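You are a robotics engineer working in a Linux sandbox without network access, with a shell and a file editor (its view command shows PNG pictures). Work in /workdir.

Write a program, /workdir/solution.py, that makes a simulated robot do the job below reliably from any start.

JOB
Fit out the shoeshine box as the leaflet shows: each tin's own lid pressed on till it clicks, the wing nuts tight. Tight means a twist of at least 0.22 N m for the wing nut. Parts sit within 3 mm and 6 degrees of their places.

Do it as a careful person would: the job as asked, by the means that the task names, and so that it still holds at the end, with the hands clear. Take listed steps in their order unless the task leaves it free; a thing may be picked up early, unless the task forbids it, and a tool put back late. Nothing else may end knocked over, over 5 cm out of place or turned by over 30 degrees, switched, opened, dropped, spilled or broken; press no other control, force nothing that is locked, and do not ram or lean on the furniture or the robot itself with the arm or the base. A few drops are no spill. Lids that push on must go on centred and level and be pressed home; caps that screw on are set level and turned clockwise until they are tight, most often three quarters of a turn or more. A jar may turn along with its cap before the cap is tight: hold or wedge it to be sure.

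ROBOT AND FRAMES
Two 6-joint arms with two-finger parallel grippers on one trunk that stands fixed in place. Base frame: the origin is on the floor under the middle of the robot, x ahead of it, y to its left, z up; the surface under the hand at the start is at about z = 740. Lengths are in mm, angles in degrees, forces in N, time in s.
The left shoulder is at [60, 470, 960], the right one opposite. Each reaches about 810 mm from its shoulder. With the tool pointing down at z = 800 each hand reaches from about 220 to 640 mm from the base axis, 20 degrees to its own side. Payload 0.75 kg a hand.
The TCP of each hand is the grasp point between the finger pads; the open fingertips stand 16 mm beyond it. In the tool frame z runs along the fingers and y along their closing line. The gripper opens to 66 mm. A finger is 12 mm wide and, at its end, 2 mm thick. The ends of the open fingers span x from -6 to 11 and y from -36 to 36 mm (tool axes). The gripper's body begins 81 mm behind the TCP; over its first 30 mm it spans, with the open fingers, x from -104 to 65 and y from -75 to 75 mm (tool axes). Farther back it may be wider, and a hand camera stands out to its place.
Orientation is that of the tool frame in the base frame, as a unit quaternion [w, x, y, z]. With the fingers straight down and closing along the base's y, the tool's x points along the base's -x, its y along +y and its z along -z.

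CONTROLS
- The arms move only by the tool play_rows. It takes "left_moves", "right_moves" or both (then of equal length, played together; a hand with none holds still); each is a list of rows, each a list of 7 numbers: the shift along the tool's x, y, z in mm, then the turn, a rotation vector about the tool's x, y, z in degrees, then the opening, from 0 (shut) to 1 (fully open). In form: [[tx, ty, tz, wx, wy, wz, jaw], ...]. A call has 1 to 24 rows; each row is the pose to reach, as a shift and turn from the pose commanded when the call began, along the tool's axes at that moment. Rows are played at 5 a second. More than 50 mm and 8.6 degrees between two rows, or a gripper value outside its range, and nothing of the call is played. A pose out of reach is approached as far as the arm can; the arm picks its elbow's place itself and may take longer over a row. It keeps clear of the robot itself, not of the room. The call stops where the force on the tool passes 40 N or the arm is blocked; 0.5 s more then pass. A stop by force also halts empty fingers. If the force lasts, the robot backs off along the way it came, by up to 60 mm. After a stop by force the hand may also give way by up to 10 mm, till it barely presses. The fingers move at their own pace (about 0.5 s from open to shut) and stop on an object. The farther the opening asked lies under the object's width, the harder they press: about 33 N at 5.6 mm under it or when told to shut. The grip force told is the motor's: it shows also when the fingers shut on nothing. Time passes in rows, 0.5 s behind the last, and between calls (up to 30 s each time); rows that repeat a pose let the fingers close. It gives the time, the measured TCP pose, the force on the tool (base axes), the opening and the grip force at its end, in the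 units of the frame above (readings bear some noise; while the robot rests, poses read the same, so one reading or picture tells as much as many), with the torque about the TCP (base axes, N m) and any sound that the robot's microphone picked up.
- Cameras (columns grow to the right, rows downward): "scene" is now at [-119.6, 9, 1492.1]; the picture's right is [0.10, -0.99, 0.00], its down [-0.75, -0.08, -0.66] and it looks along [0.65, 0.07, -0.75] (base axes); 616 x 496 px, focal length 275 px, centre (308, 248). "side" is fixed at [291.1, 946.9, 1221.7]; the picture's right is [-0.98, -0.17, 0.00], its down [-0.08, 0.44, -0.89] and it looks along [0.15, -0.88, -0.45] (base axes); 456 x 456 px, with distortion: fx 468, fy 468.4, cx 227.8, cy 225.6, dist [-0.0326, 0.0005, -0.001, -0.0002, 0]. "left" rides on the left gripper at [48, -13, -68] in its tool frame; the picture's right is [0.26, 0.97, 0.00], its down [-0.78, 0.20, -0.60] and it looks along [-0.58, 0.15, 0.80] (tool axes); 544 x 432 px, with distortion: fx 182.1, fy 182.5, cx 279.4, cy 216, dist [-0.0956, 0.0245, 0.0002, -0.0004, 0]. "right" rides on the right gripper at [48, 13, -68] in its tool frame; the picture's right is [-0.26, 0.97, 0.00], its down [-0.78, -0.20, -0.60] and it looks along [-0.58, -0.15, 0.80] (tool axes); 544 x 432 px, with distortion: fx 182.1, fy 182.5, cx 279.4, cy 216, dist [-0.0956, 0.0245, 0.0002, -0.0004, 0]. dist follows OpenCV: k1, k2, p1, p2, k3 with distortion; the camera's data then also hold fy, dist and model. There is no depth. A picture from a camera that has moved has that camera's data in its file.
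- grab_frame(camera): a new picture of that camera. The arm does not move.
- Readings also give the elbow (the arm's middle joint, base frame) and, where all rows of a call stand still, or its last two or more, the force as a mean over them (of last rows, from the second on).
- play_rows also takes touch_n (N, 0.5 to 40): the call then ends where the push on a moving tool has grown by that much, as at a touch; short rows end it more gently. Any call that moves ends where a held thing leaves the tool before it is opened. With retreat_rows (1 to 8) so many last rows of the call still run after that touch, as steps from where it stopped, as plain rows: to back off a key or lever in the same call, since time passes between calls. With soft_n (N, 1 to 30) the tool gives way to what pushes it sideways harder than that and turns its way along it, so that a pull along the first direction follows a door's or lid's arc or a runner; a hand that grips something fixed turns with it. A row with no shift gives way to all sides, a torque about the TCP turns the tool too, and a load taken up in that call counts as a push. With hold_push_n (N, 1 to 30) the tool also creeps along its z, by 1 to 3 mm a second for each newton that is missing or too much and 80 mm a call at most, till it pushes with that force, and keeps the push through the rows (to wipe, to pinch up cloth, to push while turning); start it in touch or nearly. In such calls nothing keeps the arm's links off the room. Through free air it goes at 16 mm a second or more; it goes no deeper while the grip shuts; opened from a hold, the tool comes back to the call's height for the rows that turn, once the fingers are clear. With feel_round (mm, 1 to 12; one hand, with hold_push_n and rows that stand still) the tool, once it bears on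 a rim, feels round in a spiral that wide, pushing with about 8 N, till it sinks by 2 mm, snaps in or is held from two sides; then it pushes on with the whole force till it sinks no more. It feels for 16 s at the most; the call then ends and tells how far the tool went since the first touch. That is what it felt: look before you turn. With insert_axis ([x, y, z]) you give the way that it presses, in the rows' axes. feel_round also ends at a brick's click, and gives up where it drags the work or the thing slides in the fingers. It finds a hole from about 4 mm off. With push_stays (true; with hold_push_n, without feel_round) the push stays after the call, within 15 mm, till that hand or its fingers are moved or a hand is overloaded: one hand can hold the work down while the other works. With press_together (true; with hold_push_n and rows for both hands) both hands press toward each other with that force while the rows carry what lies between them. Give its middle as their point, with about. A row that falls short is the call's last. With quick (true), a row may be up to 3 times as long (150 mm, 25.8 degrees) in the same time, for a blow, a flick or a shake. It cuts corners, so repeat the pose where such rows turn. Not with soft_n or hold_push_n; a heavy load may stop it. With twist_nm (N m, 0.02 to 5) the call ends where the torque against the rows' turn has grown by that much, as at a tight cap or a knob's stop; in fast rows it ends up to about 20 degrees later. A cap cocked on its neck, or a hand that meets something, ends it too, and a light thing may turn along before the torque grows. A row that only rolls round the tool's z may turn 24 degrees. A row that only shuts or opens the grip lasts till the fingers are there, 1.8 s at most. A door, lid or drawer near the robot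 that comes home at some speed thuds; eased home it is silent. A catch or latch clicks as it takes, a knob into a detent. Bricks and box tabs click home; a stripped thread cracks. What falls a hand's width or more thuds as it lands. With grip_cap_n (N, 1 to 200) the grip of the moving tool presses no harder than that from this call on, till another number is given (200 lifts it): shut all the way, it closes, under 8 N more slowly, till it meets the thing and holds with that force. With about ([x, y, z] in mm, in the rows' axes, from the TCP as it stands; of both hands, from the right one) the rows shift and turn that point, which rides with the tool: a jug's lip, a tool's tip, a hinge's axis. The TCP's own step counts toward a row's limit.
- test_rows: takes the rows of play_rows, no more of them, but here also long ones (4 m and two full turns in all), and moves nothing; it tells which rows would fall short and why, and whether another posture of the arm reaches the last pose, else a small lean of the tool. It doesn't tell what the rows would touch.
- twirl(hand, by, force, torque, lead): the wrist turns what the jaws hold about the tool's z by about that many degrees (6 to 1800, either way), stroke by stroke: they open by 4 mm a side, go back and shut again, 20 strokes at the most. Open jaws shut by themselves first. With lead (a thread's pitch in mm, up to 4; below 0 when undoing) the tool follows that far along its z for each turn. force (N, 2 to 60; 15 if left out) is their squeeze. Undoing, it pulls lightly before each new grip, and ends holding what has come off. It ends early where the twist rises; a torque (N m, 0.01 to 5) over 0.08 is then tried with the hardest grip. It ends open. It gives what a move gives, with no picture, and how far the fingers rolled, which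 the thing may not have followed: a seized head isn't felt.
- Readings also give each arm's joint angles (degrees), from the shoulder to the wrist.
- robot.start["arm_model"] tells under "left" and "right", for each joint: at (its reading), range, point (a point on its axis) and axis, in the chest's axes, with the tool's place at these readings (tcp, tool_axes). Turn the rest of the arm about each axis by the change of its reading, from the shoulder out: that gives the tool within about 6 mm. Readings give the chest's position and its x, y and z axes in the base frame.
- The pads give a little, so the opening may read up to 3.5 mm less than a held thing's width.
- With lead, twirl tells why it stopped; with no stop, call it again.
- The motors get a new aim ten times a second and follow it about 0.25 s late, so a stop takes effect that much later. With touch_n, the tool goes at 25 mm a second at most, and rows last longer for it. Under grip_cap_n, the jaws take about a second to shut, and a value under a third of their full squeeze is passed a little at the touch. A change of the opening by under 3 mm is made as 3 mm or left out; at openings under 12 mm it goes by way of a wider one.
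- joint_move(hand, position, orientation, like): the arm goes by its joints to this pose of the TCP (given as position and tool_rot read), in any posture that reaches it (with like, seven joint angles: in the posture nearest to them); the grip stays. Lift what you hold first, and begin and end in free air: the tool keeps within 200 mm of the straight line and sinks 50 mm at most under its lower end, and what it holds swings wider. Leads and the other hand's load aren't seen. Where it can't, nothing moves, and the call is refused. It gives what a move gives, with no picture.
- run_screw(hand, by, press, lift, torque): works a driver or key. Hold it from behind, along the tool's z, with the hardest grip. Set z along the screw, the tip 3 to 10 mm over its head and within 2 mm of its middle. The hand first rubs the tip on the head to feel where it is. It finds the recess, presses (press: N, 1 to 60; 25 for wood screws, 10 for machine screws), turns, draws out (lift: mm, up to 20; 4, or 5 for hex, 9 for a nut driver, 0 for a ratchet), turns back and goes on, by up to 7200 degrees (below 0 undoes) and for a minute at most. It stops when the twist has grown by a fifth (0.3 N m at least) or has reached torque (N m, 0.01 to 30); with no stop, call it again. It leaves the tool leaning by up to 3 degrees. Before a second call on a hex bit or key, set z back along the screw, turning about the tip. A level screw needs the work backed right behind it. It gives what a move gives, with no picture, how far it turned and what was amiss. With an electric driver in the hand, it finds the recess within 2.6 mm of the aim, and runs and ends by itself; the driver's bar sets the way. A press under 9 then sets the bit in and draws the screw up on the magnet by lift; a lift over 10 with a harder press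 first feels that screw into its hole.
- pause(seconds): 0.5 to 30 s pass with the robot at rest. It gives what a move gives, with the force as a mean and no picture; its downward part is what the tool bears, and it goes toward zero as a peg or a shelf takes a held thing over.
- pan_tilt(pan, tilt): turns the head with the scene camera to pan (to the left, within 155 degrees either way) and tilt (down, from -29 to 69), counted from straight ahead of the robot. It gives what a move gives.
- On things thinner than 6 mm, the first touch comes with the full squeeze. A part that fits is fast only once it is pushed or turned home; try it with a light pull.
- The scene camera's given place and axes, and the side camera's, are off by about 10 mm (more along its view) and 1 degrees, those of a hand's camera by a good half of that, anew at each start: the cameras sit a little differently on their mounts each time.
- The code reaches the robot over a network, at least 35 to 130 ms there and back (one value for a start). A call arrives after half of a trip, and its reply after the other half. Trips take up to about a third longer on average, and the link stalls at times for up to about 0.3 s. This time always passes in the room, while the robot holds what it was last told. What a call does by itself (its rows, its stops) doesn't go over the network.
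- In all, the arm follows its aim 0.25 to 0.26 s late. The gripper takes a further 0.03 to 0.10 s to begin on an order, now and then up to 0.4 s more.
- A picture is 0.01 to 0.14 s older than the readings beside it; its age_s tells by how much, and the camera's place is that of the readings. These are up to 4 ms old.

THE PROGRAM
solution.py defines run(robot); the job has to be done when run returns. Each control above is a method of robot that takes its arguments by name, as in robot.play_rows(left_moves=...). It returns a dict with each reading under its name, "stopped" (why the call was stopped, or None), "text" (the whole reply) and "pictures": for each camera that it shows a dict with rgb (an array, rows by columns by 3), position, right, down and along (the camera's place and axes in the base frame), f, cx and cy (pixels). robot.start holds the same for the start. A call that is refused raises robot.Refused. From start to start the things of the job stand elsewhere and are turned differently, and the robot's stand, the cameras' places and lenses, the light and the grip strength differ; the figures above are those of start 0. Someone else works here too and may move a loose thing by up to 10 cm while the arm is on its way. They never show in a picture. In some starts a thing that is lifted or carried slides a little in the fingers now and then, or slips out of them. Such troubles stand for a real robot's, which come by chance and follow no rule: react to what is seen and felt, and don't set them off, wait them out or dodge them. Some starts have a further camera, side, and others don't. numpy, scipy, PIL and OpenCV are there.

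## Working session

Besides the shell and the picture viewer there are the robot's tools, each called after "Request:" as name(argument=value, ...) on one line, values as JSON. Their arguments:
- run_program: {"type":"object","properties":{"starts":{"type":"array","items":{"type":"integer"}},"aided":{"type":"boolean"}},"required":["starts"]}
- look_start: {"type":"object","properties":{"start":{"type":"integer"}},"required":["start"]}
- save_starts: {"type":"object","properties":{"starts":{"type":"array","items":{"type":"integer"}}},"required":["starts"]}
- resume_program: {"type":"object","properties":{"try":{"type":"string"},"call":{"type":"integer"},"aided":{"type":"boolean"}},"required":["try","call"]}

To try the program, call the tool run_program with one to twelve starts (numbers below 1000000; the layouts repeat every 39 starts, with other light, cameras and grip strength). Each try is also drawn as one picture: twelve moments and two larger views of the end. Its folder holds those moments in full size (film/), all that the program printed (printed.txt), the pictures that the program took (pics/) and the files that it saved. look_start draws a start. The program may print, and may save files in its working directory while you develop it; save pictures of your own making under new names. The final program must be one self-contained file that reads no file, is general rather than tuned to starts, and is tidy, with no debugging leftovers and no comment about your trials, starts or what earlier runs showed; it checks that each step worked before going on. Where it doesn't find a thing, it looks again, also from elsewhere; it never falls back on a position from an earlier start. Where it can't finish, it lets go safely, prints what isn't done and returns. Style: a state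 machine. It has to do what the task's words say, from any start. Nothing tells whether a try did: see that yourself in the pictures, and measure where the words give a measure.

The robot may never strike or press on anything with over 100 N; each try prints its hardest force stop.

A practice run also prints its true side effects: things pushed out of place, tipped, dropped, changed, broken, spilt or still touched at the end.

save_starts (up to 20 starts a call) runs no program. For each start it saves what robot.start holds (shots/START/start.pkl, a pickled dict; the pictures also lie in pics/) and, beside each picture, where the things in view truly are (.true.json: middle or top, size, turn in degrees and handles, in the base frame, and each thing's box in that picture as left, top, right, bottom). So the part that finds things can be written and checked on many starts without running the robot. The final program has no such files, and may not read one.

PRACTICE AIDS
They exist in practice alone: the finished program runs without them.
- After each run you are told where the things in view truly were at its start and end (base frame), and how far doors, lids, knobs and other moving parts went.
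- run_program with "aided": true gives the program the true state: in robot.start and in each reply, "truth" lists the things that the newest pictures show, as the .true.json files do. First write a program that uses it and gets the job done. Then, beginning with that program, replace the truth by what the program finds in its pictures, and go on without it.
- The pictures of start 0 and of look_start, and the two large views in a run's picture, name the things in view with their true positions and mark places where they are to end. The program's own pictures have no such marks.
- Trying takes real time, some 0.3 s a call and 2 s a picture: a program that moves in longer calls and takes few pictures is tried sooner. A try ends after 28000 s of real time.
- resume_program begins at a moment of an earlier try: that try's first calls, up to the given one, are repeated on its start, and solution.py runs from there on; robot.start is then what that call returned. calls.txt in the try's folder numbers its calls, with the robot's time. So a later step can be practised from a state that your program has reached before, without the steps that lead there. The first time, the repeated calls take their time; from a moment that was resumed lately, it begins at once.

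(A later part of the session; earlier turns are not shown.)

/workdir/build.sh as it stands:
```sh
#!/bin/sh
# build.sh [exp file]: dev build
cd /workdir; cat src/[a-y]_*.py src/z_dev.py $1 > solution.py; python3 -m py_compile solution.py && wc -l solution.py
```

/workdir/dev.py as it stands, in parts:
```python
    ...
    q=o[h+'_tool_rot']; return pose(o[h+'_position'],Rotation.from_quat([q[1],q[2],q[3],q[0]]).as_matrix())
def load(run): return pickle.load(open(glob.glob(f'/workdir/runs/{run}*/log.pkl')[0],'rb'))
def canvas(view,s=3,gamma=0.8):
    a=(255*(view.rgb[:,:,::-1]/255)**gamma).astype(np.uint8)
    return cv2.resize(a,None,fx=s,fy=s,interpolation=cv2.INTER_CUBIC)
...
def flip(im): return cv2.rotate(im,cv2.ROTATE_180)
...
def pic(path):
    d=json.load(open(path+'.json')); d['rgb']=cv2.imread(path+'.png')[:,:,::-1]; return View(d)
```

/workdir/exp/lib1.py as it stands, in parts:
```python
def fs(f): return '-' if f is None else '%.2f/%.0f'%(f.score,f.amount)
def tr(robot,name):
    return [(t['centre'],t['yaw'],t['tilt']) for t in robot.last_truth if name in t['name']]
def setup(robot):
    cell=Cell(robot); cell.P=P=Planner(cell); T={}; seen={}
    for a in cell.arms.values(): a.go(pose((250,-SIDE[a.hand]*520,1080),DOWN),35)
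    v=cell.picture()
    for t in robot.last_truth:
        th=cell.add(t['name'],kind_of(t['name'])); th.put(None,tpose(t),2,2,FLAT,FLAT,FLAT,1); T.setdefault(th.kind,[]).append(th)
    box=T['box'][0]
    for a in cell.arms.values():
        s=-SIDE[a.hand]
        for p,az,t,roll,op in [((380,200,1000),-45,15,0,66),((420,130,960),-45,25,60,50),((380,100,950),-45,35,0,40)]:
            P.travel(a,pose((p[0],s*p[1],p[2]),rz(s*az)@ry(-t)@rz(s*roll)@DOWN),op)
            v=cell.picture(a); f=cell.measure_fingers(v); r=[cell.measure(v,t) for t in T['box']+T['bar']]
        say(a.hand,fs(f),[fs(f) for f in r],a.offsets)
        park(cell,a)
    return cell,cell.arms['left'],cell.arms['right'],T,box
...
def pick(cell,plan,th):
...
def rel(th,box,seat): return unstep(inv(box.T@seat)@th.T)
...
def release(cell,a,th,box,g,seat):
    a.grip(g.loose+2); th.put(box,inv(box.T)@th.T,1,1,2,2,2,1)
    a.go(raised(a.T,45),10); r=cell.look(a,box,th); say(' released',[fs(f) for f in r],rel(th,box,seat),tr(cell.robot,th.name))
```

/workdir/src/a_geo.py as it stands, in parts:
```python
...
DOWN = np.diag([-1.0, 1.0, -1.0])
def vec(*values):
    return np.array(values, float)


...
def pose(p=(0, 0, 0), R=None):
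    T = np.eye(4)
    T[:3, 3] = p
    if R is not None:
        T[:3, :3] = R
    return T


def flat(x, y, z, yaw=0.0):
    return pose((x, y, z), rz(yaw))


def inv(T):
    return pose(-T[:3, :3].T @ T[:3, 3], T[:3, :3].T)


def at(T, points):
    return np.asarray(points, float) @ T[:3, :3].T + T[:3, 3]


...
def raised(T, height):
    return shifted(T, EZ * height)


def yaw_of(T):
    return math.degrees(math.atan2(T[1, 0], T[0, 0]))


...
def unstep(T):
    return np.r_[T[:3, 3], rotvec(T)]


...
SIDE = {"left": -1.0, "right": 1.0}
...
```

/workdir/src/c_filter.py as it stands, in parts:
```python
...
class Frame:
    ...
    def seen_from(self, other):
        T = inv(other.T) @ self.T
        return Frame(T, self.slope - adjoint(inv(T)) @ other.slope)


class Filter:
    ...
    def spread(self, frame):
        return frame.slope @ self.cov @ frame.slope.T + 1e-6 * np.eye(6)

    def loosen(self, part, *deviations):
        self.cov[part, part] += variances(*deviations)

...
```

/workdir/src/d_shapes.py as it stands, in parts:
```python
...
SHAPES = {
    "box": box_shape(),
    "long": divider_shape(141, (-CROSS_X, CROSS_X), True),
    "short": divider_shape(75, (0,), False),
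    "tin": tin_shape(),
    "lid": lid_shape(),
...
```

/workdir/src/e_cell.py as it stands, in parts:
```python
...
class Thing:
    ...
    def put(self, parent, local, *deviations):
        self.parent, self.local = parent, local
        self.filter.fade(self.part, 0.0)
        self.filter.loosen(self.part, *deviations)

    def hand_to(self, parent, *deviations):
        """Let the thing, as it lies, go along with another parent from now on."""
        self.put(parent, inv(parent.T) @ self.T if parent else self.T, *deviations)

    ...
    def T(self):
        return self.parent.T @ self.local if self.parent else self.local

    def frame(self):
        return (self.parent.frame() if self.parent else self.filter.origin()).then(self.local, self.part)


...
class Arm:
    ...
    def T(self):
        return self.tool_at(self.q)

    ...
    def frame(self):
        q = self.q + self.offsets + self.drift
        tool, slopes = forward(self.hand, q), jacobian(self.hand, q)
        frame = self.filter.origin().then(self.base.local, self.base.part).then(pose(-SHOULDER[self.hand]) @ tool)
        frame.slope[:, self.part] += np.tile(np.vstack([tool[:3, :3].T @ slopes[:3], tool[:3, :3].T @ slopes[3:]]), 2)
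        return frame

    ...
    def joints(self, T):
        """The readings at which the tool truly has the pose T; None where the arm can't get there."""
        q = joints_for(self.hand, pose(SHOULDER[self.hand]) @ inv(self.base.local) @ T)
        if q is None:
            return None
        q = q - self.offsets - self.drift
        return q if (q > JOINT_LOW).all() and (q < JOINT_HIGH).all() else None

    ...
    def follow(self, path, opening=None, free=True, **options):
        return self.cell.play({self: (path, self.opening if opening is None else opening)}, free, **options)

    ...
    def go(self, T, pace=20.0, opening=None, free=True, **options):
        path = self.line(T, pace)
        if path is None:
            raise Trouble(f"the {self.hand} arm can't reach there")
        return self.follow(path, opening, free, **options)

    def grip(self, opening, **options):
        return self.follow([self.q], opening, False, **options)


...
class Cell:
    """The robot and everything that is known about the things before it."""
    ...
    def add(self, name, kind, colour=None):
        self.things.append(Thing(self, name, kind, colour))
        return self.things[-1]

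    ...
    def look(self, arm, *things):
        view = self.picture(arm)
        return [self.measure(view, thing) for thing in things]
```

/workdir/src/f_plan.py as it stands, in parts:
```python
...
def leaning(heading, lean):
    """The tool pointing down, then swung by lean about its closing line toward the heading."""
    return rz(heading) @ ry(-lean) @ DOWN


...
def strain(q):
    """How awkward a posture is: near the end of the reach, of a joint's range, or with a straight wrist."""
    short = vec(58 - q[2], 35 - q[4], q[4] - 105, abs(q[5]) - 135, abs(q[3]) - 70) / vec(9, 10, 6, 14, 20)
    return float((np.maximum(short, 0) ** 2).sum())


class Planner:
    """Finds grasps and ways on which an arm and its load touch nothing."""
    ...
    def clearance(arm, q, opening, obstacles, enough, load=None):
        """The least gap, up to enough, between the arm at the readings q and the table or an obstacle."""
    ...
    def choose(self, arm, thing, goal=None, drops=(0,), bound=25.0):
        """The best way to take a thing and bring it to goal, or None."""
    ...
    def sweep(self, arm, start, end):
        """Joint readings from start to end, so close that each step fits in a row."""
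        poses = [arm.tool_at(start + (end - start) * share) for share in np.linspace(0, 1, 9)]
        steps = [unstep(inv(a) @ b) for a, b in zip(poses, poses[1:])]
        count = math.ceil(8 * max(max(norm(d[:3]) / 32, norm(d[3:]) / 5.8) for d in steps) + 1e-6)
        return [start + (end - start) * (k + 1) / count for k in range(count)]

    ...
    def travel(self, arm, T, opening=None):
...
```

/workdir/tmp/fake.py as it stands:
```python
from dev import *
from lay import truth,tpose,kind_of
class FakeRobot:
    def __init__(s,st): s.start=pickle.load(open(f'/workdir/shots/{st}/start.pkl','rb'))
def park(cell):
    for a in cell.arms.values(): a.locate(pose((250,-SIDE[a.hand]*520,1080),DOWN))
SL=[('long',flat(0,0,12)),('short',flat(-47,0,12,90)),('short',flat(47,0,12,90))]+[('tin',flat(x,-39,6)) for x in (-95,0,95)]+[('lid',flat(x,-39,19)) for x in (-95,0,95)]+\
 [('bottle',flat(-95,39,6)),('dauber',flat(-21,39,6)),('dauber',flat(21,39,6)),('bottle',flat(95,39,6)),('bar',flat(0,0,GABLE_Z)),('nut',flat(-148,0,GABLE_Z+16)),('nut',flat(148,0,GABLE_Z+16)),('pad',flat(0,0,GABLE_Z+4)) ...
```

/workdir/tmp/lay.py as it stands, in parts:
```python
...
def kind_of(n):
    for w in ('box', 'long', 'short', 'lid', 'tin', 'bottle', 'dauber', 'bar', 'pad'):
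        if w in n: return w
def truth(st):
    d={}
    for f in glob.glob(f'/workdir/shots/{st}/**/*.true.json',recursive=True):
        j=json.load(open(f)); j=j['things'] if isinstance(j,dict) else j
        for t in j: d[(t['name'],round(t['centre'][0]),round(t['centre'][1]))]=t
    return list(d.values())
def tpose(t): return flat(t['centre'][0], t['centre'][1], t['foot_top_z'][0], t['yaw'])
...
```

View /workdir/tmp/layouts.png

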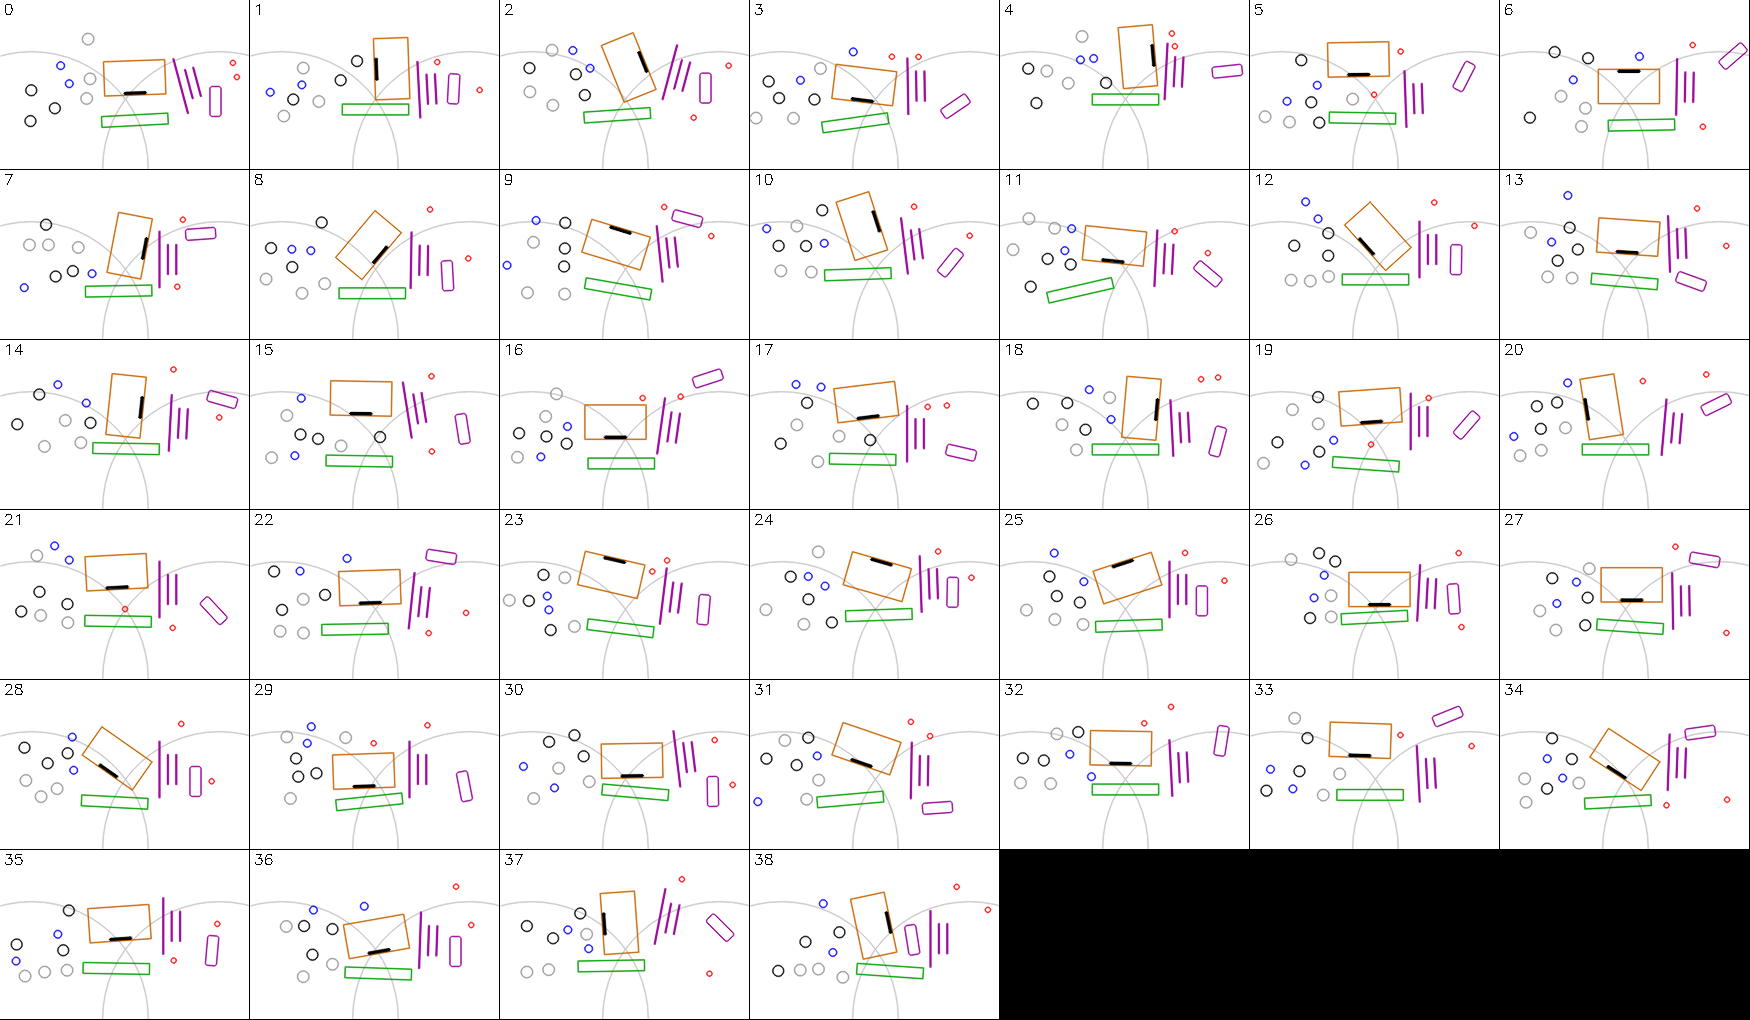

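```bash
cd /workdir && cat > tmp/q1.py <<'E'
from fake import *
st=int(sys.argv[1])
cell=Cell(FakeRobot(st)); park(cell); P=Planner(cell); T={}
for t in truth(st):
    th=cell.add(t['name'],kind_of(t['name'])); th.put(None,tpose(t),1,1,1,1,1,1); T.setdefault(th.kind,[]).append(th)
box=T['box'][0]; print(box.T[:3,3],yaw_of(box.T),{k:len(v) for k,v in T.items()})
for k,slot in SL:
    if not T.get(k): continue
    th=T[k].pop(0); t0=time.time()
    for a in cell.arms.values():
        p=P.choose(a,th,box.T@slot,drops=range(0,19) if k in('tin','lid') else (0,))
        if p: print(k,slot[:2,3],a.hand,'cost %.1f'%p.cost,'lean',p.grasp.lean,'twin %.0f'%yaw_of(p.place.twin),'drop',p.place.drop,'t %.1f'%(time.time()-t0))
    th.put(box,slot,1,1,1,1,1,1)
E
./py tmp/q1.py 36; tail -5 runs/014_start36/calls.txt; cat runs/014_start36/printed.txt | cut -c1-220 | tail -32
```

```text
[470.  -5. 740.] -80.0 {'box': 1, 'long': 1, 'short': 2, 'tin': 3, 'bottle': 2, 'dauber': 2, 'bar': 1, 'pad': 1, 'lid': 3}
long [0. 0.] right cost 3.1 lean 25 twin 180 drop 0 t 0.0
short [-47.   0.] right cost 2.1 lean -30 twin 180 drop 0 t 0.0
short [47.  0.] right cost 0.3 lean -10 twin 180 drop 0 t 0.0
tin [-95. -39.] left cost 4.9 lean -15 twin -65 drop 7 t 4.9
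tin [  0. -39.] left cost 3.3 lean 10 twin 50 drop 0 t 0.8
tin [ 95. -39.] left cost 14.4 lean 40 twin 45 drop 17 t 1.1
lid [-95. -39.] left cost 6.1 lean 20 twin 130 drop 8 t 6.0
lid [  0. -39.] left cost 5.0 lean 15 twin 50 drop 7 t 1.7
lid [ 95. -39.] left cost 16.9 lean -40 twin -135 drop 17 t 1.1
bottle [-95.  39.] left cost 0.2 lean 10 twin 70 drop 0 t 0.1
dauber [-21.  39.] right cost 2.2 lean 30 twin 130 drop 0 t 0.1
dauber [21. 39.] right cost 2.1 lean 30 twin 100 drop 0 t 0.1
bottle [95. 39.] left cost 6.1 lean 60 twin 55 drop 0 t 0.1
bar [0. 0.] left cost 3.1 lean -25 twin 180 drop 0 t 0.0
bar [0. 0.] right cost 6.2 lean 35 twin 180 drop 0 t 0.0
pad [0. 0.] right cost 3.9 lean -35 twin 0 drop 0 t 0.0
73 168.3 s play_rows
74 168.5 s grab_frame
75 169.6 s play_rows
76 171.2 s play_rows
77 171.3 s grab_frame
[9] left 0.91/185 ['0.83/504', '0.94/75'] [-0.47 -0.14 -0.05  1.65  0.43 -1.51]
[16] right 0.92/183 ['0.85/573', '0.89/55'] [-0.84 -0.3   0.36  3.25 -1.7   2.27]
[25] pick long divider right lean 30 0.82/66 0.81/55 0.75/36 err [-0.63 -0.33 -0.23  0.04 -0.09 -0.1 ] w 2.9 2.9 inhand [-0.15  0.16  0.07  0.14  0.22 -0.02]
[28]  hover ['0.83/390', '0.92/36'] [ -1.38   0.47  50.96   0.42  -0.02 -19.85]
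[30]  hover ['0.83/383', '0.86/36'] [  3.01  -0.74  48.36  -0.46  -0.5  -19.81]
[32]  hover ['0.86/339', '0.86/36'] [ 0.77 -1.65 43.99 -0.34 -0.23 -0.03]
[33]  hover [ 0.64 -0.02 34.58 -0.    0.12  0.04]
[34]    !! play_rows None ['the right tool went since the first touch: [-0.5, 0.4, -0.7]']
[35]  felt ['0.79/264', '0.91/36'] [ 1.6  -0.26 -0.09 -1.22 -0.36  0.14] [-1.5 -0.3  6.8] [([470.0, -4.0, 770.0], 100.0, 2)]
[38]  released ['0.83/327', '0.86/52'] [-1.99 -0.36 -0.84  0.09  0.46 -0.29] [([469.0, -7.0, 770.0], 100.0, 0)]
[47] pick short divider right lean 10 0.74/49 0.79/66 0.74/34 err [ 0.12  0.42  0.34  0.03 -0.06 -0.22] w 2.9 2.9 inhand [ 0.33  0.51 -0.05  0.04 -0.1   0.33]
[49]  hover ['0.80/429', '0.81/34'] [-1.12  2.65 53.79 -0.15 -0.29  0.47]
[51]  hover ['0.80/421', '0.81/34'] [ 1.24 -0.87 42.02 -0.18 -0.12 -0.38]
[52]  hover [ 1.25 -1.03 34.19  0.25  0.03 -0.17]
[53]    !! play_rows None ['the right tool went since the first touch: [0.6, 1.1, -0.9]']
[54]  felt ['0.74/282', '0.89/24'] [-0.13  0.46  0.26  0.08 -1.31  0.33] [-5.2 -6.8 11.8] [([478.0, -50.0, 770.0], 10.0, 0), ([448.0, -307.0, 764.0], -2.0, 0)]
[57]  released ['0.79/321', '0.82/25'] [-5.84  0.02 -4.46  1.29 -0.27  0.11] [([478.0, -50.0, 770.0], 10.0, 0), ([448.0, -307.0, 764.0], -2.0, 0)]
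[65] pick short divider right lean -30 0.89/58 0.92/72 0.93/42 err [-0.49  0.96  0.38  0.01  0.24 -0.38] w 2.9 2.9 inhand [ 0.18  0.3  -0.19 -0.05 -0.11  0.26]
[69]  hover ['0.81/493', '0.91/43'] [-2.31 -2.03 54.76 -0.35  0.24 -0.17]
[71]  hover ['0.82/467', '0.91/43'] [-0.24 -0.38 43.1   0.1   0.07 -0.06]
[72]  hover [-1.08  0.63 34.68 -0.06  0.03 -0.  ]
[73]    !! play_rows None ['the right tool went since the first touch: [1.1, 2.8, -0.1]']
[74]  felt ['0.78/286', '0.91/36'] [-0.08 -0.39  1.56 -0.18  1.44 -0.36] [0.  0.2 9.1] [([480.0, -49.0, 770.0], 9.0, 0), ([464.0, 44.0, 770.0], -171.0, 0)]
[77]  released ['0.78/372', '0.79/48'] [ 4.36  0.27 -4.3   0.44  0.71 -0.04] [([480.0, -50.0, 770.0], 10.0, 0), ([464.0, 42.0, 770.0], -170.0, 0)]
/workdir/runs/014_start36 True
calls 78 real 179 cpu 5
```

```bash
cd /workdir && cat > src/z_dev.py <<'E'


# ================================================================ DEV ONLY
import pickle, time, traceback, os, glob, sys
LOG = []
np.set_printoptions(precision=2, suppress=True, linewidth=200)
def _strip(o):
    o = dict(o)
    if 'pictures' in o: o['pictures'] = {k: {a: b for a, b in v.items() if a != 'rgb'} for k, v in o['pictures'].items() if k != 'side'}
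    return o
class Rec:
    def __init__(s, r):
        s._r = r; s.start = dict(r.start); s.Refused = r.Refused; LOG.append(('start', {}, _strip(r.start))); s.seen = {}; s.last_truth = []; s.clock = 0; s.note(r.start)
    def note(s, o):
        if o.get('truth'): s.last_truth = o['truth']
        if 'clock' in o: s.clock = o['clock']
    def __getattr__(s, n):
        f = getattr(s._r, n)
        def g(**k):
            o = f(**k); LOG.append((n, k, _strip(o))); s.note(o)
            extra = [l for l in o['text'].split('\n') if l and not l.startswith(('clock', 'left_', 'right_', 'chest', 'head pan', 'left joints allow', 'right joints allow', 'taken'))]
            if o.get('stopped') or extra: say('   !!', n, o.get('stopped'), extra)
            return o
        return g
BASE = [0]
def say(*a): print('[%d]' % (BASE[0] + len(LOG) - 1), *a)
class _P(pickle.Pickler):
    def persistent_id(s, o):
        if isinstance(o, Rec): return 'robot'
        if isinstance(o, type) and globals().get(o.__name__) is o and o.__module__ == __name__: return 'class ' + o.__name__
        if isinstance(o, Shape):
            for k, v in SHAPES.items():
                if v is o: return 'shape ' + k
class _U(pickle.Unpickler):
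    def persistent_load(s, i):
        return s.robot if i == 'robot' else globals()[i[6:]] if i.startswith('class') else SHAPES[i[6:]]
def keep(state, label=''):
    n = BASE[0] + len(LOG) - 1
    with open('ck_%04d.pkl' % n, 'wb') as f: _P(f).dump(state)
    if label: say('checkpoint', label)
def restore(robot, tryname, n):
    BASE[0] = n
    u = _U(open('/workdir/runs/%s/ck_%04d.pkl' % (tryname, n), 'rb')); u.robot = robot
    return u.load()
def run(robot):
    t = time.time(); c = time.process_time()
    try: main(Rec(robot))
    except BaseException: traceback.print_exc(file=sys.stdout)
    finally:
        print('calls', len(LOG), 'real %.0f cpu %.0f' % (time.time() - t, time.process_time() - c))
        pickle.dump(LOG, open('log.pkl', 'wb'))
def kind_of(n):
    for w in ('box', 'long', 'short', 'lid', 'tin', 'bottle', 'dauber', 'bar', 'pad'):
        if w in n: return w
def tpose(t): return flat(t['centre'][0], t['centre'][1], t['foot_top_z'][0], t['yaw'])
E
cat > exp/e7.py <<'E'
def main(robot):
    BASE[0]=77
    robot.start.update(robot.pause(seconds=0.5))
    robot.start['pictures']={h:robot.grab_frame(camera=h)['pictures'][h] for h in SIDE}
    cell=Cell(robot); R=cell.arms['right']; R.go(raised(R.T,110))
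    cell,L,R,T,box=setup(robot,cell); P=cell.P
    for th in T['long']+T['short']: th.hand_to(box,.5,.5,.1,.1,.1,.3)
    keep((cell,T),'ready')
    th=T['tin'][0]; slot=flat(0,-39,6)
    for th,slot in zip(T['tin'],(flat(0,-39,6),flat(-95,-39,6))):
        plan=P.choose(L,th,box.T@slot,drops=range(19)); seat=slot@plan.place.twin; d=plan.place.drop; say(th.name,d)
        pick(cell,plan,th); a=L
        tool=lambda h: raised(box.T@seat@inv(th.local),h)
        P.travel(a,tool(50)); r=cell.look(a,box,th); say(' hover',[fs(f) for f in r],rel(th,box,seat))
        a.go(tool(22),6); r=cell.look(a,box,th); say(' hover',[fs(f) for f in r],rel(th,box,seat))
        a.go(tool(11),4); r=cell.look(a,box,th); say(' hover',[fs(f) for f in r],rel(th,box,seat),a.force)
        keep((cell,T,th,seat,plan))
        a.go(tool(d),2); r=cell.look(a,box,th); say(' down',[fs(f) for f in r],rel(th,box,seat),a.force,tr(robot,th.name))
        release(cell,a,th,box,plan.grasp,seat)
        keep((cell,T),'placed')
E
python3 - <<'E'
s=open('/workdir/exp/lib1.py').read()
s=s.replace("def setup(robot):\n    cell=Cell(robot);","def setup(robot,cell=None):\n    cell=cell or Cell(robot);")
open('/workdir/exp/lib1.py','w').write(s)
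E
./build.sh "exp/lib1.py exp/e7.py"
```

```text
1341 solution.py
```

Request:
resume_program(try="014_start36", call=77, aided=true)

```text
start 36: the program ran to its end; ended at 175 s after 5 calls; force stops 0; side effects: none; picture: runs/015_start36/film.png
truly, at the start (base frame, mm): shoeshine box middle [470.0, -5.0, 815.0], turned -80.0 degrees; long divider middle [451.0, -223.0, 764.0], turned -2.0 degrees; short divider middle [449.0, -265.0, 764.0], turned -2.0 degrees; short divider middle [448.0, -307.0, 764.0], turned -2.0 degrees; small black polish tin middle [379.0, 315.0, 751.0], turned -66.0 degrees; small brown polish tin middle [507.0, 215.0, 751.0], turned 48.0 degrees; small neutral polish tin middle [522.0, 357.0, 751.0], turned -41.0 degrees; blue-capped bottle middle [602.0, 310.0, 784.0], turned -179.0 degrees; red-capped bottle middle [621.0, 56.0, 784.0], turned -19.0 degrees; round dauber middle [527.0, -479.0, 782.0], turned 22.0 degrees; round dauber middle [719.0, -403.0, 782.0], turned 73.0 degrees; footrest bar middle [285.0, -14.0, 748.0], turned -92.0 degrees; rubber-topped foot pad middle [395.0, -400.0, 760.0], turned 0.0 degrees; black tin lid middle [520.0, 446.0, 745.0], turned -95.0 degrees; brown tin lid middle [331.0, 215.0, 745.0], turned -179.0 degrees; neutral tin lid middle [269.0, 361.0, 745.0], turned -102.0 degrees
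truly, at the end (base frame, mm): shoeshine box middle [472.0, -4.0, 815.0], turned -80.0 degrees; long divider middle [472.0, -4.0, 770.0], turned 100.0 degrees; short divider middle [480.0, -50.0, 770.0], turned 10.0 degrees; short divider middle [464.0, 42.0, 770.0], turned -170.0 degrees; small black polish tin middle [379.0, 315.0, 751.0], turned -66.0 degrees; small brown polish tin middle [507.0, 215.0, 751.0], turned 48.0 degrees; small neutral polish tin middle [522.0, 357.0, 751.0], turned -41.0 degrees; blue-capped bottle middle [602.0, 310.0, 784.0], turned -179.0 degrees; red-capped bottle middle [621.0, 56.0, 784.0], turned -19.0 degrees; round dauber middle [527.0, -479.0, 782.0], turned 22.0 degrees; round dauber middle [719.0, -403.0, 782.0], turned 73.0 degrees; footrest bar middle [285.0, -14.0, 748.0], turned -92.0 degrees; rubber-topped foot pad middle [395.0, -400.0, 760.0], turned 0.0 degrees; black tin lid middle [520.0, 446.0, 745.0], turned -95.0 degrees; brown tin lid middle [331.0, 215.0, 745.0], turned -179.0 degrees; neutral tin lid middle [269.0, 361.0, 745.0], turned -102.0 degrees
Traceback (most recent call last):
  File "solution.py", line 1268, in run
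    try: main(Rec(robot))
         ~~~~^^^^^^^^^^^^
  File "solution.py", line 1327, in main
    cell,L,R,T,box=setup(robot,cell); P=cell.P
                   ~~~~~^^^^^^^^^^^^
  File "solution.py", line 1282, in setup
    for a in cell.arms.values(): a.go(pose((250,-SIDE[a.hand]*520,1080),DOWN),35)
                                 ~~~~^^^^^^^^^^^^^^^^^^^^^^^^^^^^^^^^^^^^^^^^^^^^
  File "solution.py", line 949, in go
    raise Trouble(f"the {self.hand} arm can't reach there")
<run_path>.Trouble: the right arm can't reach there
calls 6 real 3 cpu 0
```

```bash
cd /workdir && python3 - <<'E'
s=open('/workdir/exp/lib1.py').read()
s=s.replace("a.go(pose((250,-SIDE[a.hand]*520,1080),DOWN),35)","a.follow(P.sweep(a,a.q,a.joints(pose((250,-SIDE[a.hand]*520,1080),DOWN))))")
open('/workdir/exp/lib1.py','w').write(s)
E
./build.sh "exp/lib1.py exp/e7.py"
```

```text
1341 solution.py
```

Request:
resume_program(try="014_start36", call=77, aided=true)

```text
start 36: the program ran to its end; ended at 276 s after 64 calls; force stops 0; side effects: none; picture: runs/016_start36/film.png
truly, at the start (base frame, mm): shoeshine box middle [470.0, -5.0, 815.0], turned -80.0 degrees; long divider middle [451.0, -223.0, 764.0], turned -2.0 degrees; short divider middle [449.0, -265.0, 764.0], turned -2.0 degrees; short divider middle [448.0, -307.0, 764.0], turned -2.0 degrees; small black polish tin middle [379.0, 315.0, 751.0], turned -66.0 degrees; small brown polish tin middle [507.0, 215.0, 751.0], turned 48.0 degrees; small neutral polish tin middle [522.0, 357.0, 751.0], turned -41.0 degrees; blue-capped bottle middle [602.0, 310.0, 784.0], turned -179.0 degrees; red-capped bottle middle [621.0, 56.0, 784.0], turned -19.0 degrees; round dauber middle [527.0, -479.0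, 782.0], turned 22.0 degrees; round dauber middle [719.0, -403.0, 782.0], turned 73.0 degrees; footrest bar middle [285.0, -14.0, 748.0], turned -92.0 degrees; rubber-topped foot pad middle [395.0, -400.0, 760.0], turned 0.0 degrees; black tin lid middle [520.0, 446.0, 745.0], turned -95.0 degrees; brown tin lid middle [331.0, 215.0, 745.0], turned -179.0 degrees; neutral tin lid middle [269.0, 361.0, 745.0], turned -102.0 degrees
truly, at the end (base frame, mm): shoeshine box middle [471.0, -3.0, 815.0], turned -80.0 degrees; long divider middle [471.0, -3.0, 770.0], turned 100.0 degrees; short divider middle [479.0, -49.0, 770.0], turned 10.0 degrees; short divider middle [463.0, 43.0, 770.0], turned -170.0 degrees; small black polish tin middle [432.0, -10.0, 756.0], turned -145.0 degrees; small brown polish tin middle [416.0, 84.0, 756.0], turned -164.0 degrees; small neutral polish tin middle [522.0, 357.0, 751.0], turned -41.0 degrees; blue-capped bottle middle [602.0, 310.0, 784.0], turned -179.0 degrees; red-capped bottle middle [621.0, 56.0, 784.0], turned -19.0 degrees; round dauber middle [527.0, -479.0, 782.0], turned 22.0 degrees; round dauber middle [719.0, -403.0, 782.0], turned 73.0 degrees; footrest bar middle [285.0, -14.0, 748.0], turned -92.0 degrees; rubber-topped foot pad middle [395.0, -400.0, 760.0], turned 0.0 degrees; black tin lid middle [520.0, 446.0, 745.0], turned -95.0 degrees; brown tin lid middle [331.0, 215.0, 745.0], turned -179.0 degrees; neutral tin lid middle [269.0, 361.0, 745.0], turned -102.0 degrees
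[91] left 0.91/185 ['0.83/433', '0.95/78'] [-0.49 -0.21 -0.    1.65  0.37 -1.51]
[98] right 0.92/183 ['0.85/488', '0.90/55'] [-0.76 -0.3   0.34  3.11 -1.69  2.48]
[99] checkpoint ready
[99] small black polish tin 0
[107] pick small black polish tin left lean 10 0.75/65 0.77/66 0.77/62 err [-0.2   0.12 -0.04  0.17  0.11 -0.19] w 53.4 53.4 inhand [ 0.22  0.58  0.34  0.4   0.04 -0.  ]
[110]  hover ['0.79/396', '0.72/62'] [-1.71  2.53 44.67 -0.3   0.56  0.19]
[112]  hover ['0.78/318', '0.65/62'] [-0.6  -0.84 21.57 -0.29  0.41 -0.05]
[114]  hover ['0.78/280', '0.64/61'] [ 0.61 -0.52 13.87  0.02  0.02  0.09] [ 0.4 -0.3  2.4]
[116]  down ['0.70/198', '0.72/45'] [-1.    0.34 -0.79  0.1   0.17  0.06] [ 2.3 -2.4  1. ] [([432.0, -9.0, 758.0], -145.0, 1)]
[119]  released ['0.77/393', '0.78/47'] [ 0.57  1.14 -3.42  1.19  2.25  0.46] [([432.0, -10.0, 756.0], -145.0, 0)]
[119] checkpoint placed
[119] small brown polish tin 7
[128] pick small brown polish tin left lean -15 0.82/49 0.71/48 0.79/40 err [ 0.62 -1.07 -0.02 -0.14 -0.05  0.  ] w 53.4 53.4 inhand [ 0.02 -0.56 -2.8   1.74 -0.23  0.  ]
[132]  hover ['0.80/321', '0.70/41'] [-2.43 -0.87 50.39 -0.31  0.29 -0.07]
[134]  hover ['0.77/245', '0.60/41'] [ 0.85  0.38 21.28 -0.23 -0.07 -0.07]
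[136]  hover ['0.74/202', '0.77/41'] [ 1.3   0.54 10.97 -0.21 -0.21 -0.3 ] [ 0.6 -1.4  1.4]
[138]  down ['0.76/185', '0.75/41'] [ 1.12 -1.31  6.49 -0.34 -0.24 -0.38] [ 1.  -0.5  2.9] [([415.0, 84.0, 768.0], -165.0, 2)]
[141]  released ['0.82/350', '0.76/44'] [-0.47 -1.17  0.65 -1.21 -0.73 -0.12] [([416.0, 84.0, 756.0], -164.0, 0)]
[141] checkpoint placed
calls 65 real 82 cpu 9
```

```bash
cd /workdir && ls runs/016_start36/pics | grep png | tr '\n' ' '; cat tmp/mont.py tmp/zoom.py; ./py - <<'E'
from dev import *
ims=[]
for n in (101,103,107,123,125,128,136,141):
    f=glob.glob(f'runs/016_start36/pics/{n:03d}_left.png')
    if not f: print('no',n); continue
    v=pic(f[0][:-4]); im=canvas(v,3,0.7)[3*110:3*330,3*160:3*400]; ims.append(cv2.resize(flip(im),(480,440),interpolation=cv2.INTER_AREA))
while len(ims)%4: ims.append(ims[0]*0)
cv2.imwrite('tmp/a.png',np.vstack([np.hstack(ims[i:i+4]) for i in range(0,len(ims),4)]))
E
```

```text
096_right.png 098_left.png 099_right.png 105_scene.png 107_left.png 109_left.png 112_left.png 115_right.png 118_right.png 120_right.png 124_left.png 126_left.png 130_left.png 134_left.png 136_left.png 138_left.png 140_left.png 143_left.png 147_left.png 149_left.png 153_left.png 158_left.png 160_left.png 162_left.png 164_left.png 167_left.png import cv2,glob,numpy as np,sys
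def mont(fs,out,cols=3,scale=1.0,rot=True,crop=None):
    ims=[]
    for f in fs:
        a=cv2.imread(f) if isinstance(f,str) else f
        if rot and a.shape[1]==544: a=cv2.rotate(a,cv2.ROTATE_180)
        if crop: a=a[crop[1]:crop[3],crop[0]:crop[2]]
        a=cv2.resize(a,None,fx=scale,fy=scale,interpolation=cv2.INTER_CUBIC)
        if isinstance(f,str): cv2.putText(a,f.split('/')[-1][:-4],(3,16),0,0.55,(0,255,255),1)
        ims.append(a)
    h=max(a.shape[0] for a in ims); w=max(a.shape[1] for a in ims)
    ims=[cv2.copyMakeBorder(a,0,h-a.shape[0],0,w-a.shape[1],0) for a in ims]
    while len(ims)%cols: ims.append(ims[0]*0)
    cv2.imwrite(out,np.vstack([np.hstack(ims[i:i+cols]) for i in range(0,len(ims),cols)]))
if __name__=='__main__':
    run=sys.argv[1]; ids=sys.argv[2].split(',')
    fs=[]
    allf=sorted(glob.glob(f'runs/{run}*/pics/*.png'),key=lambda f:int(f.split('/')[-1].split('_')[0]))
    for i in ids:
        a,b=(i.split('-')+[i])[:2]
        fs+=[f for f in allf if int(a)<=int(f.split('/')[-1].split('_')[0])<=int(b)]
    mont(fs,'tmp/a.png',int(sys.argv[3]) if len(sys.argv)>3 else 3,float(sys.argv[4]) if len(sys.argv)>4 else 1,crop=eval(sys.argv[5]) if len(sys.argv)>5 else None)
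import cv2,sys,numpy as np,glob
def zoom(a,x0,y0,x1,y1,s,grid=20,gamma=1.0):
    b=cv2.resize(a[y0:y1,x0:x1],None,fx=s,fy=s,interpolation=cv2.INTER_CUBIC)
    if gamma!=1: b=(255*(b/255.)**gamma).astype(np.uint8)
    if grid:
        for x in range((x0//grid+1)*grid,x1,grid):
            X=int((x-x0+.5)*s); cv2.line(b,(X,0),(X,8),(0,255,0),1); cv2.putText(b,str(x),(X-12,20),0,0.4,(0,255,0),1)
            for y in range((y0//grid+1)*grid,y1,grid): cv2.circle(b,(X,int((y-y0+.5)*s)),1,(0,255,0),-1)
        for y in range((y0//grid+1)*grid,y1,grid):
            Y=int((y-y0+.5)*s); cv2.line(b,(0,Y),(8,Y),(0,255,0),1); cv2.putText(b,str(y),(10,Y+4),0,0.4,(0,255,0),1)
    return b
if __name__=='__main__':
    f=glob.glob(f'runs/{sys.argv[1]}*/pics/{int(sys.argv[2]):03d}_*.png')[0]
    a=cv2.imread(f)
    if a.shape[1]==544: a=cv2.rotate(a,cv2.ROTATE_180)
    cv2.imwrite('tmp/a.png',zoom(a,*eval(sys.argv[3]),gamma=float(sys.argv[4]) if len(sys.argv)>4 else 1))
no 101
no 103
no 123
no 125
no 128
no 141
```

View /workdir/tmp/a.png

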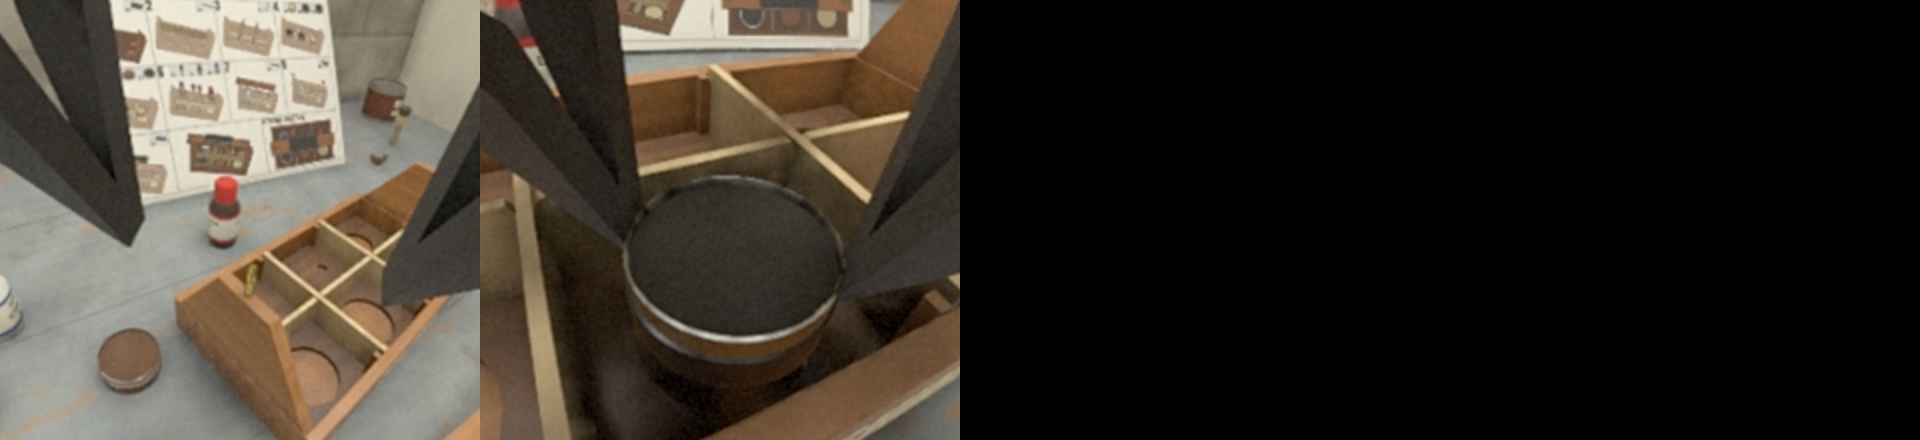

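```bash
cd /workdir && cat >> dev.py <<'E'
def pics(run,base=0):
    """call number -> picture path (without extension)"""
    d=glob.glob(f'/workdir/runs/{run}*')[0]; log=load(run)
    calls=[base+i for i,c in enumerate(log) if c[0]=='grab_frame']
    fs=sorted(glob.glob(d+'/pics/*.png'),key=lambda f:int(os.path.basename(f).split('_')[0]))
    return dict(zip(calls[::-1],[f[:-4] for f in fs[::-1]]))
def sheet(ims,cols,out='/workdir/tmp/a.png'):
    h=max(a.shape[0] for a in ims); w=max(a.shape[1] for a in ims)
    ims=[cv2.copyMakeBorder(a,0,h-a.shape[0],0,w-a.shape[1],0) for a in ims]
    while len(ims)%cols: ims.append(ims[0]*0)
    cv2.imwrite(out,np.vstack([np.hstack(ims[i:i+cols]) for i in range(0,len(ims),cols)]))
def label(im,t): im=im.copy(); cv2.putText(im,str(t),(3,16),0,.55,(0,255,255),1); return im
E
./py - <<'E'
from dev import *
P=pics('016',77); print(sorted(P))
ims=[]
for n in (101,103,107,119,122,124,128,141):
    v=pic(P[n]); im=canvas(v,3,0.6)[3*100:3*290,3*190:3*380]; ims.append(label(cv2.resize(flip(im),(450,450),interpolation=cv2.INTER_AREA),n))
sheet(ims,4)
E
```

```text
[79, 80, 85, 87, 89, 91, 94, 96, 98, 101, 103, 107, 110, 112, 114, 116, 119, 122, 124, 128, 132, 134, 136, 138, 141]
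```

View /workdir/tmp/a.png

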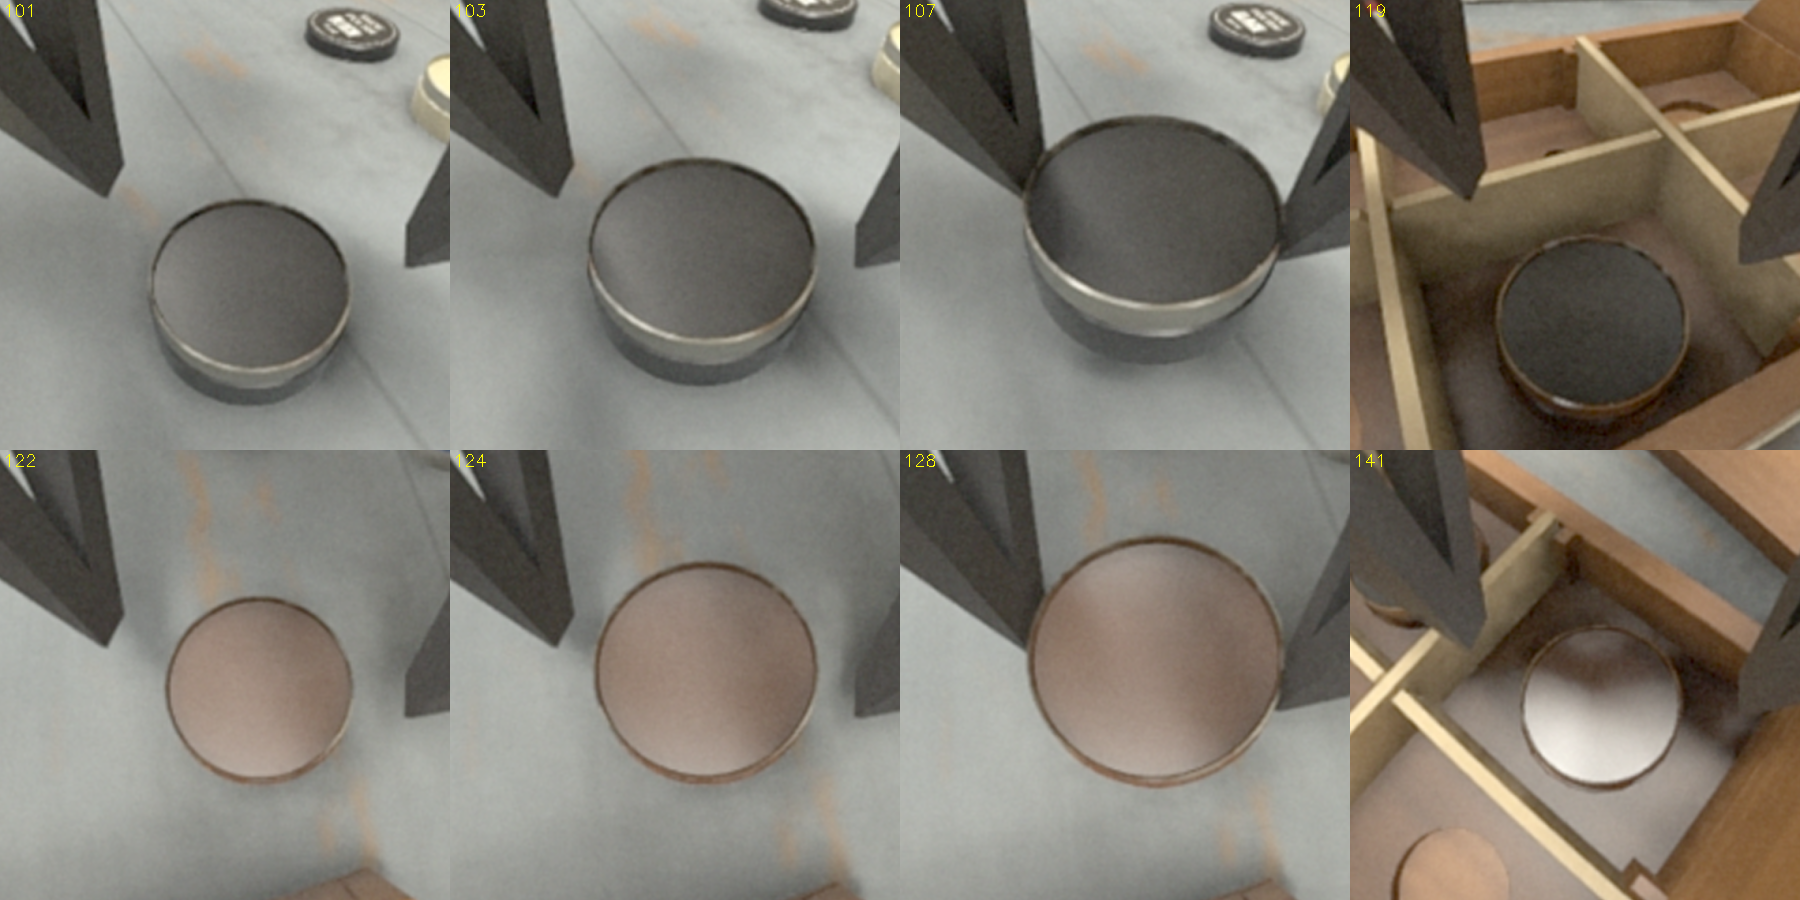

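```bash
cd /workdir && cat >> src/z_dev.py <<'E'
ITEMS = []
_measure = Cell.measure
def _logged(self, view, thing, *a, **k):
    fr = thing.frame().seen_from(view.frame())
    item = dict(call=view.call, name=thing.name, kind=thing.kind, T0=fr.T, spread=self.filter.spread(fr), cam=view.frame().T, held=isinstance(thing.parent, Arm),
                arm=view.arm and (view.arm.width, inv(view.frame().T) @ view.arm.T), others=[(t.kind, inv(view.frame().T) @ t.T) for t in self.things if t.known and t is not thing])
    f = _measure(self, view, thing, *a, **k)
    item.update(T=f and f.T, score=f and f.score); ITEMS.append(item)
    return f
Cell.measure = _logged
_picture = Cell.picture
def _numbered(self, *a, **k):
    v = _picture(self, *a, **k); v.call = BASE[0] + len(LOG) - 1; return v
Cell.picture = _numbered
E
sed -i "s|        pickle.dump(LOG, open('log.pkl', 'wb'))|        pickle.dump(LOG, open('log.pkl', 'wb')); pickle.dump((BASE[0], ITEMS), open('items.pkl', 'wb'))|" src/z_dev.py
sed -i "s|    def persistent_id(s, o):|    def persistent_id(s, o):\n        if o is Stance or o is Plan: return 'class ' + o.__name__|" src/z_dev.py
cat > exp/e8.py <<'E'
def press(cell,a,box,spot,push):
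    best=None
    for lean in range(-30,31,5):
        for hd in range(0,360,10):
            tip=vec(7.4 if lean<0 else -2.5 if lean>0 else 2.4,0,16)
            R=leaning(hd,lean); tips=[vec(7.4,0,16),vec(-2.5,0,16)]
            tip=min(tips,key=lambda p:(R@p)[2]) if lean else vec(2.4,0,16)
            tool=box.T@pose(spot,R)@pose(-tip); q=a.joints(tool)
            if q is None: continue
            c=strain(q)+(lean/15)**2
            if best and c>best[0]: continue
            g=cell.P.clearance(a,q,0,[(box.shape,box.T,0)]+[(t.shape,t.T,0) for t in cell.things if t.kind in('long','short')],6)
            c+=8*(1-g/6)**2
            if not best or c<best[0]: best=(c,tool,lean,hd,g)
    say('press',best[2:]); rel_=inv(box.T)@best[1]
    cell.P.travel(a,raised(box.T@rel_,45),0); cell.look(a,box)
    a.go(raised(box.T@rel_,10),6)
    for k in range(2):
        o=a.follow([a.q]*10,hold_push_n=push,insert_axis=(-a.T[2,:3]).tolist())
        say('  pressed',unstep(inv(box.T@rel_)@a.T),(a.T-box.T@rel_)[:3,3],a.force,tr(cell.robot,'lid'),o.keys() if k==0 else '')
    a.go(raised(a.T,50),10); a.grip(40)
def main(robot):
    cell,T=restore(robot,'016_start36',141); P=cell.P; L=cell.arms['left']; box=T['box'][0]
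    P.travel(L,raised(L.T,60))
    for tin,slot in zip(T['tin'],(flat(0,-39,19),flat(-95,-39,19))):
        th=[t for t in T['lid'] if t.name.split()[0] in tin.name][0]
        plan=P.choose(L,th,box.T@slot,drops=range(7,19)); seat=slot@plan.place.twin; d=plan.place.drop; say(th.name,d)
        pick(cell,plan,th); a=L
        tool=lambda h: raised(box.T@seat@inv(th.local),h)
        P.travel(a,tool(45)); r=cell.look(a,box,tin,th); say(' hover',[fs(f) for f in r],rel(th,box,seat),rel(tin,box,slot))
        a.go(tool(22),6); r=cell.look(a,box,tin,th); say(' hover',[fs(f) for f in r],rel(th,box,seat),rel(tin,box,slot))
        a.go(tool(14),3); r=cell.look(a,box,th); say(' hover',[fs(f) for f in r],rel(th,box,seat),a.force)
        keep((cell,T,th,seat,plan))
        a.go(tool(d),2); r=cell.look(a,box,th); say(' down',[fs(f) for f in r],rel(th,box,seat),a.force,tr(robot,th.name))
        release(cell,a,th,box,plan.grasp,seat)
        press(cell,a,box,at(slot,(0,0,10)),25)
        cell.filter.loosen(th.part,1,1,4,2,2,0); r=cell.look(a,box,th); say(' after',[fs(f) for f in r],rel(th,box,seat),tr(robot,th.name))
        keep((cell,T),'placed')
E
./build.sh "exp/lib1.py exp/e8.py"
```

```text
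1374 solution.py
```

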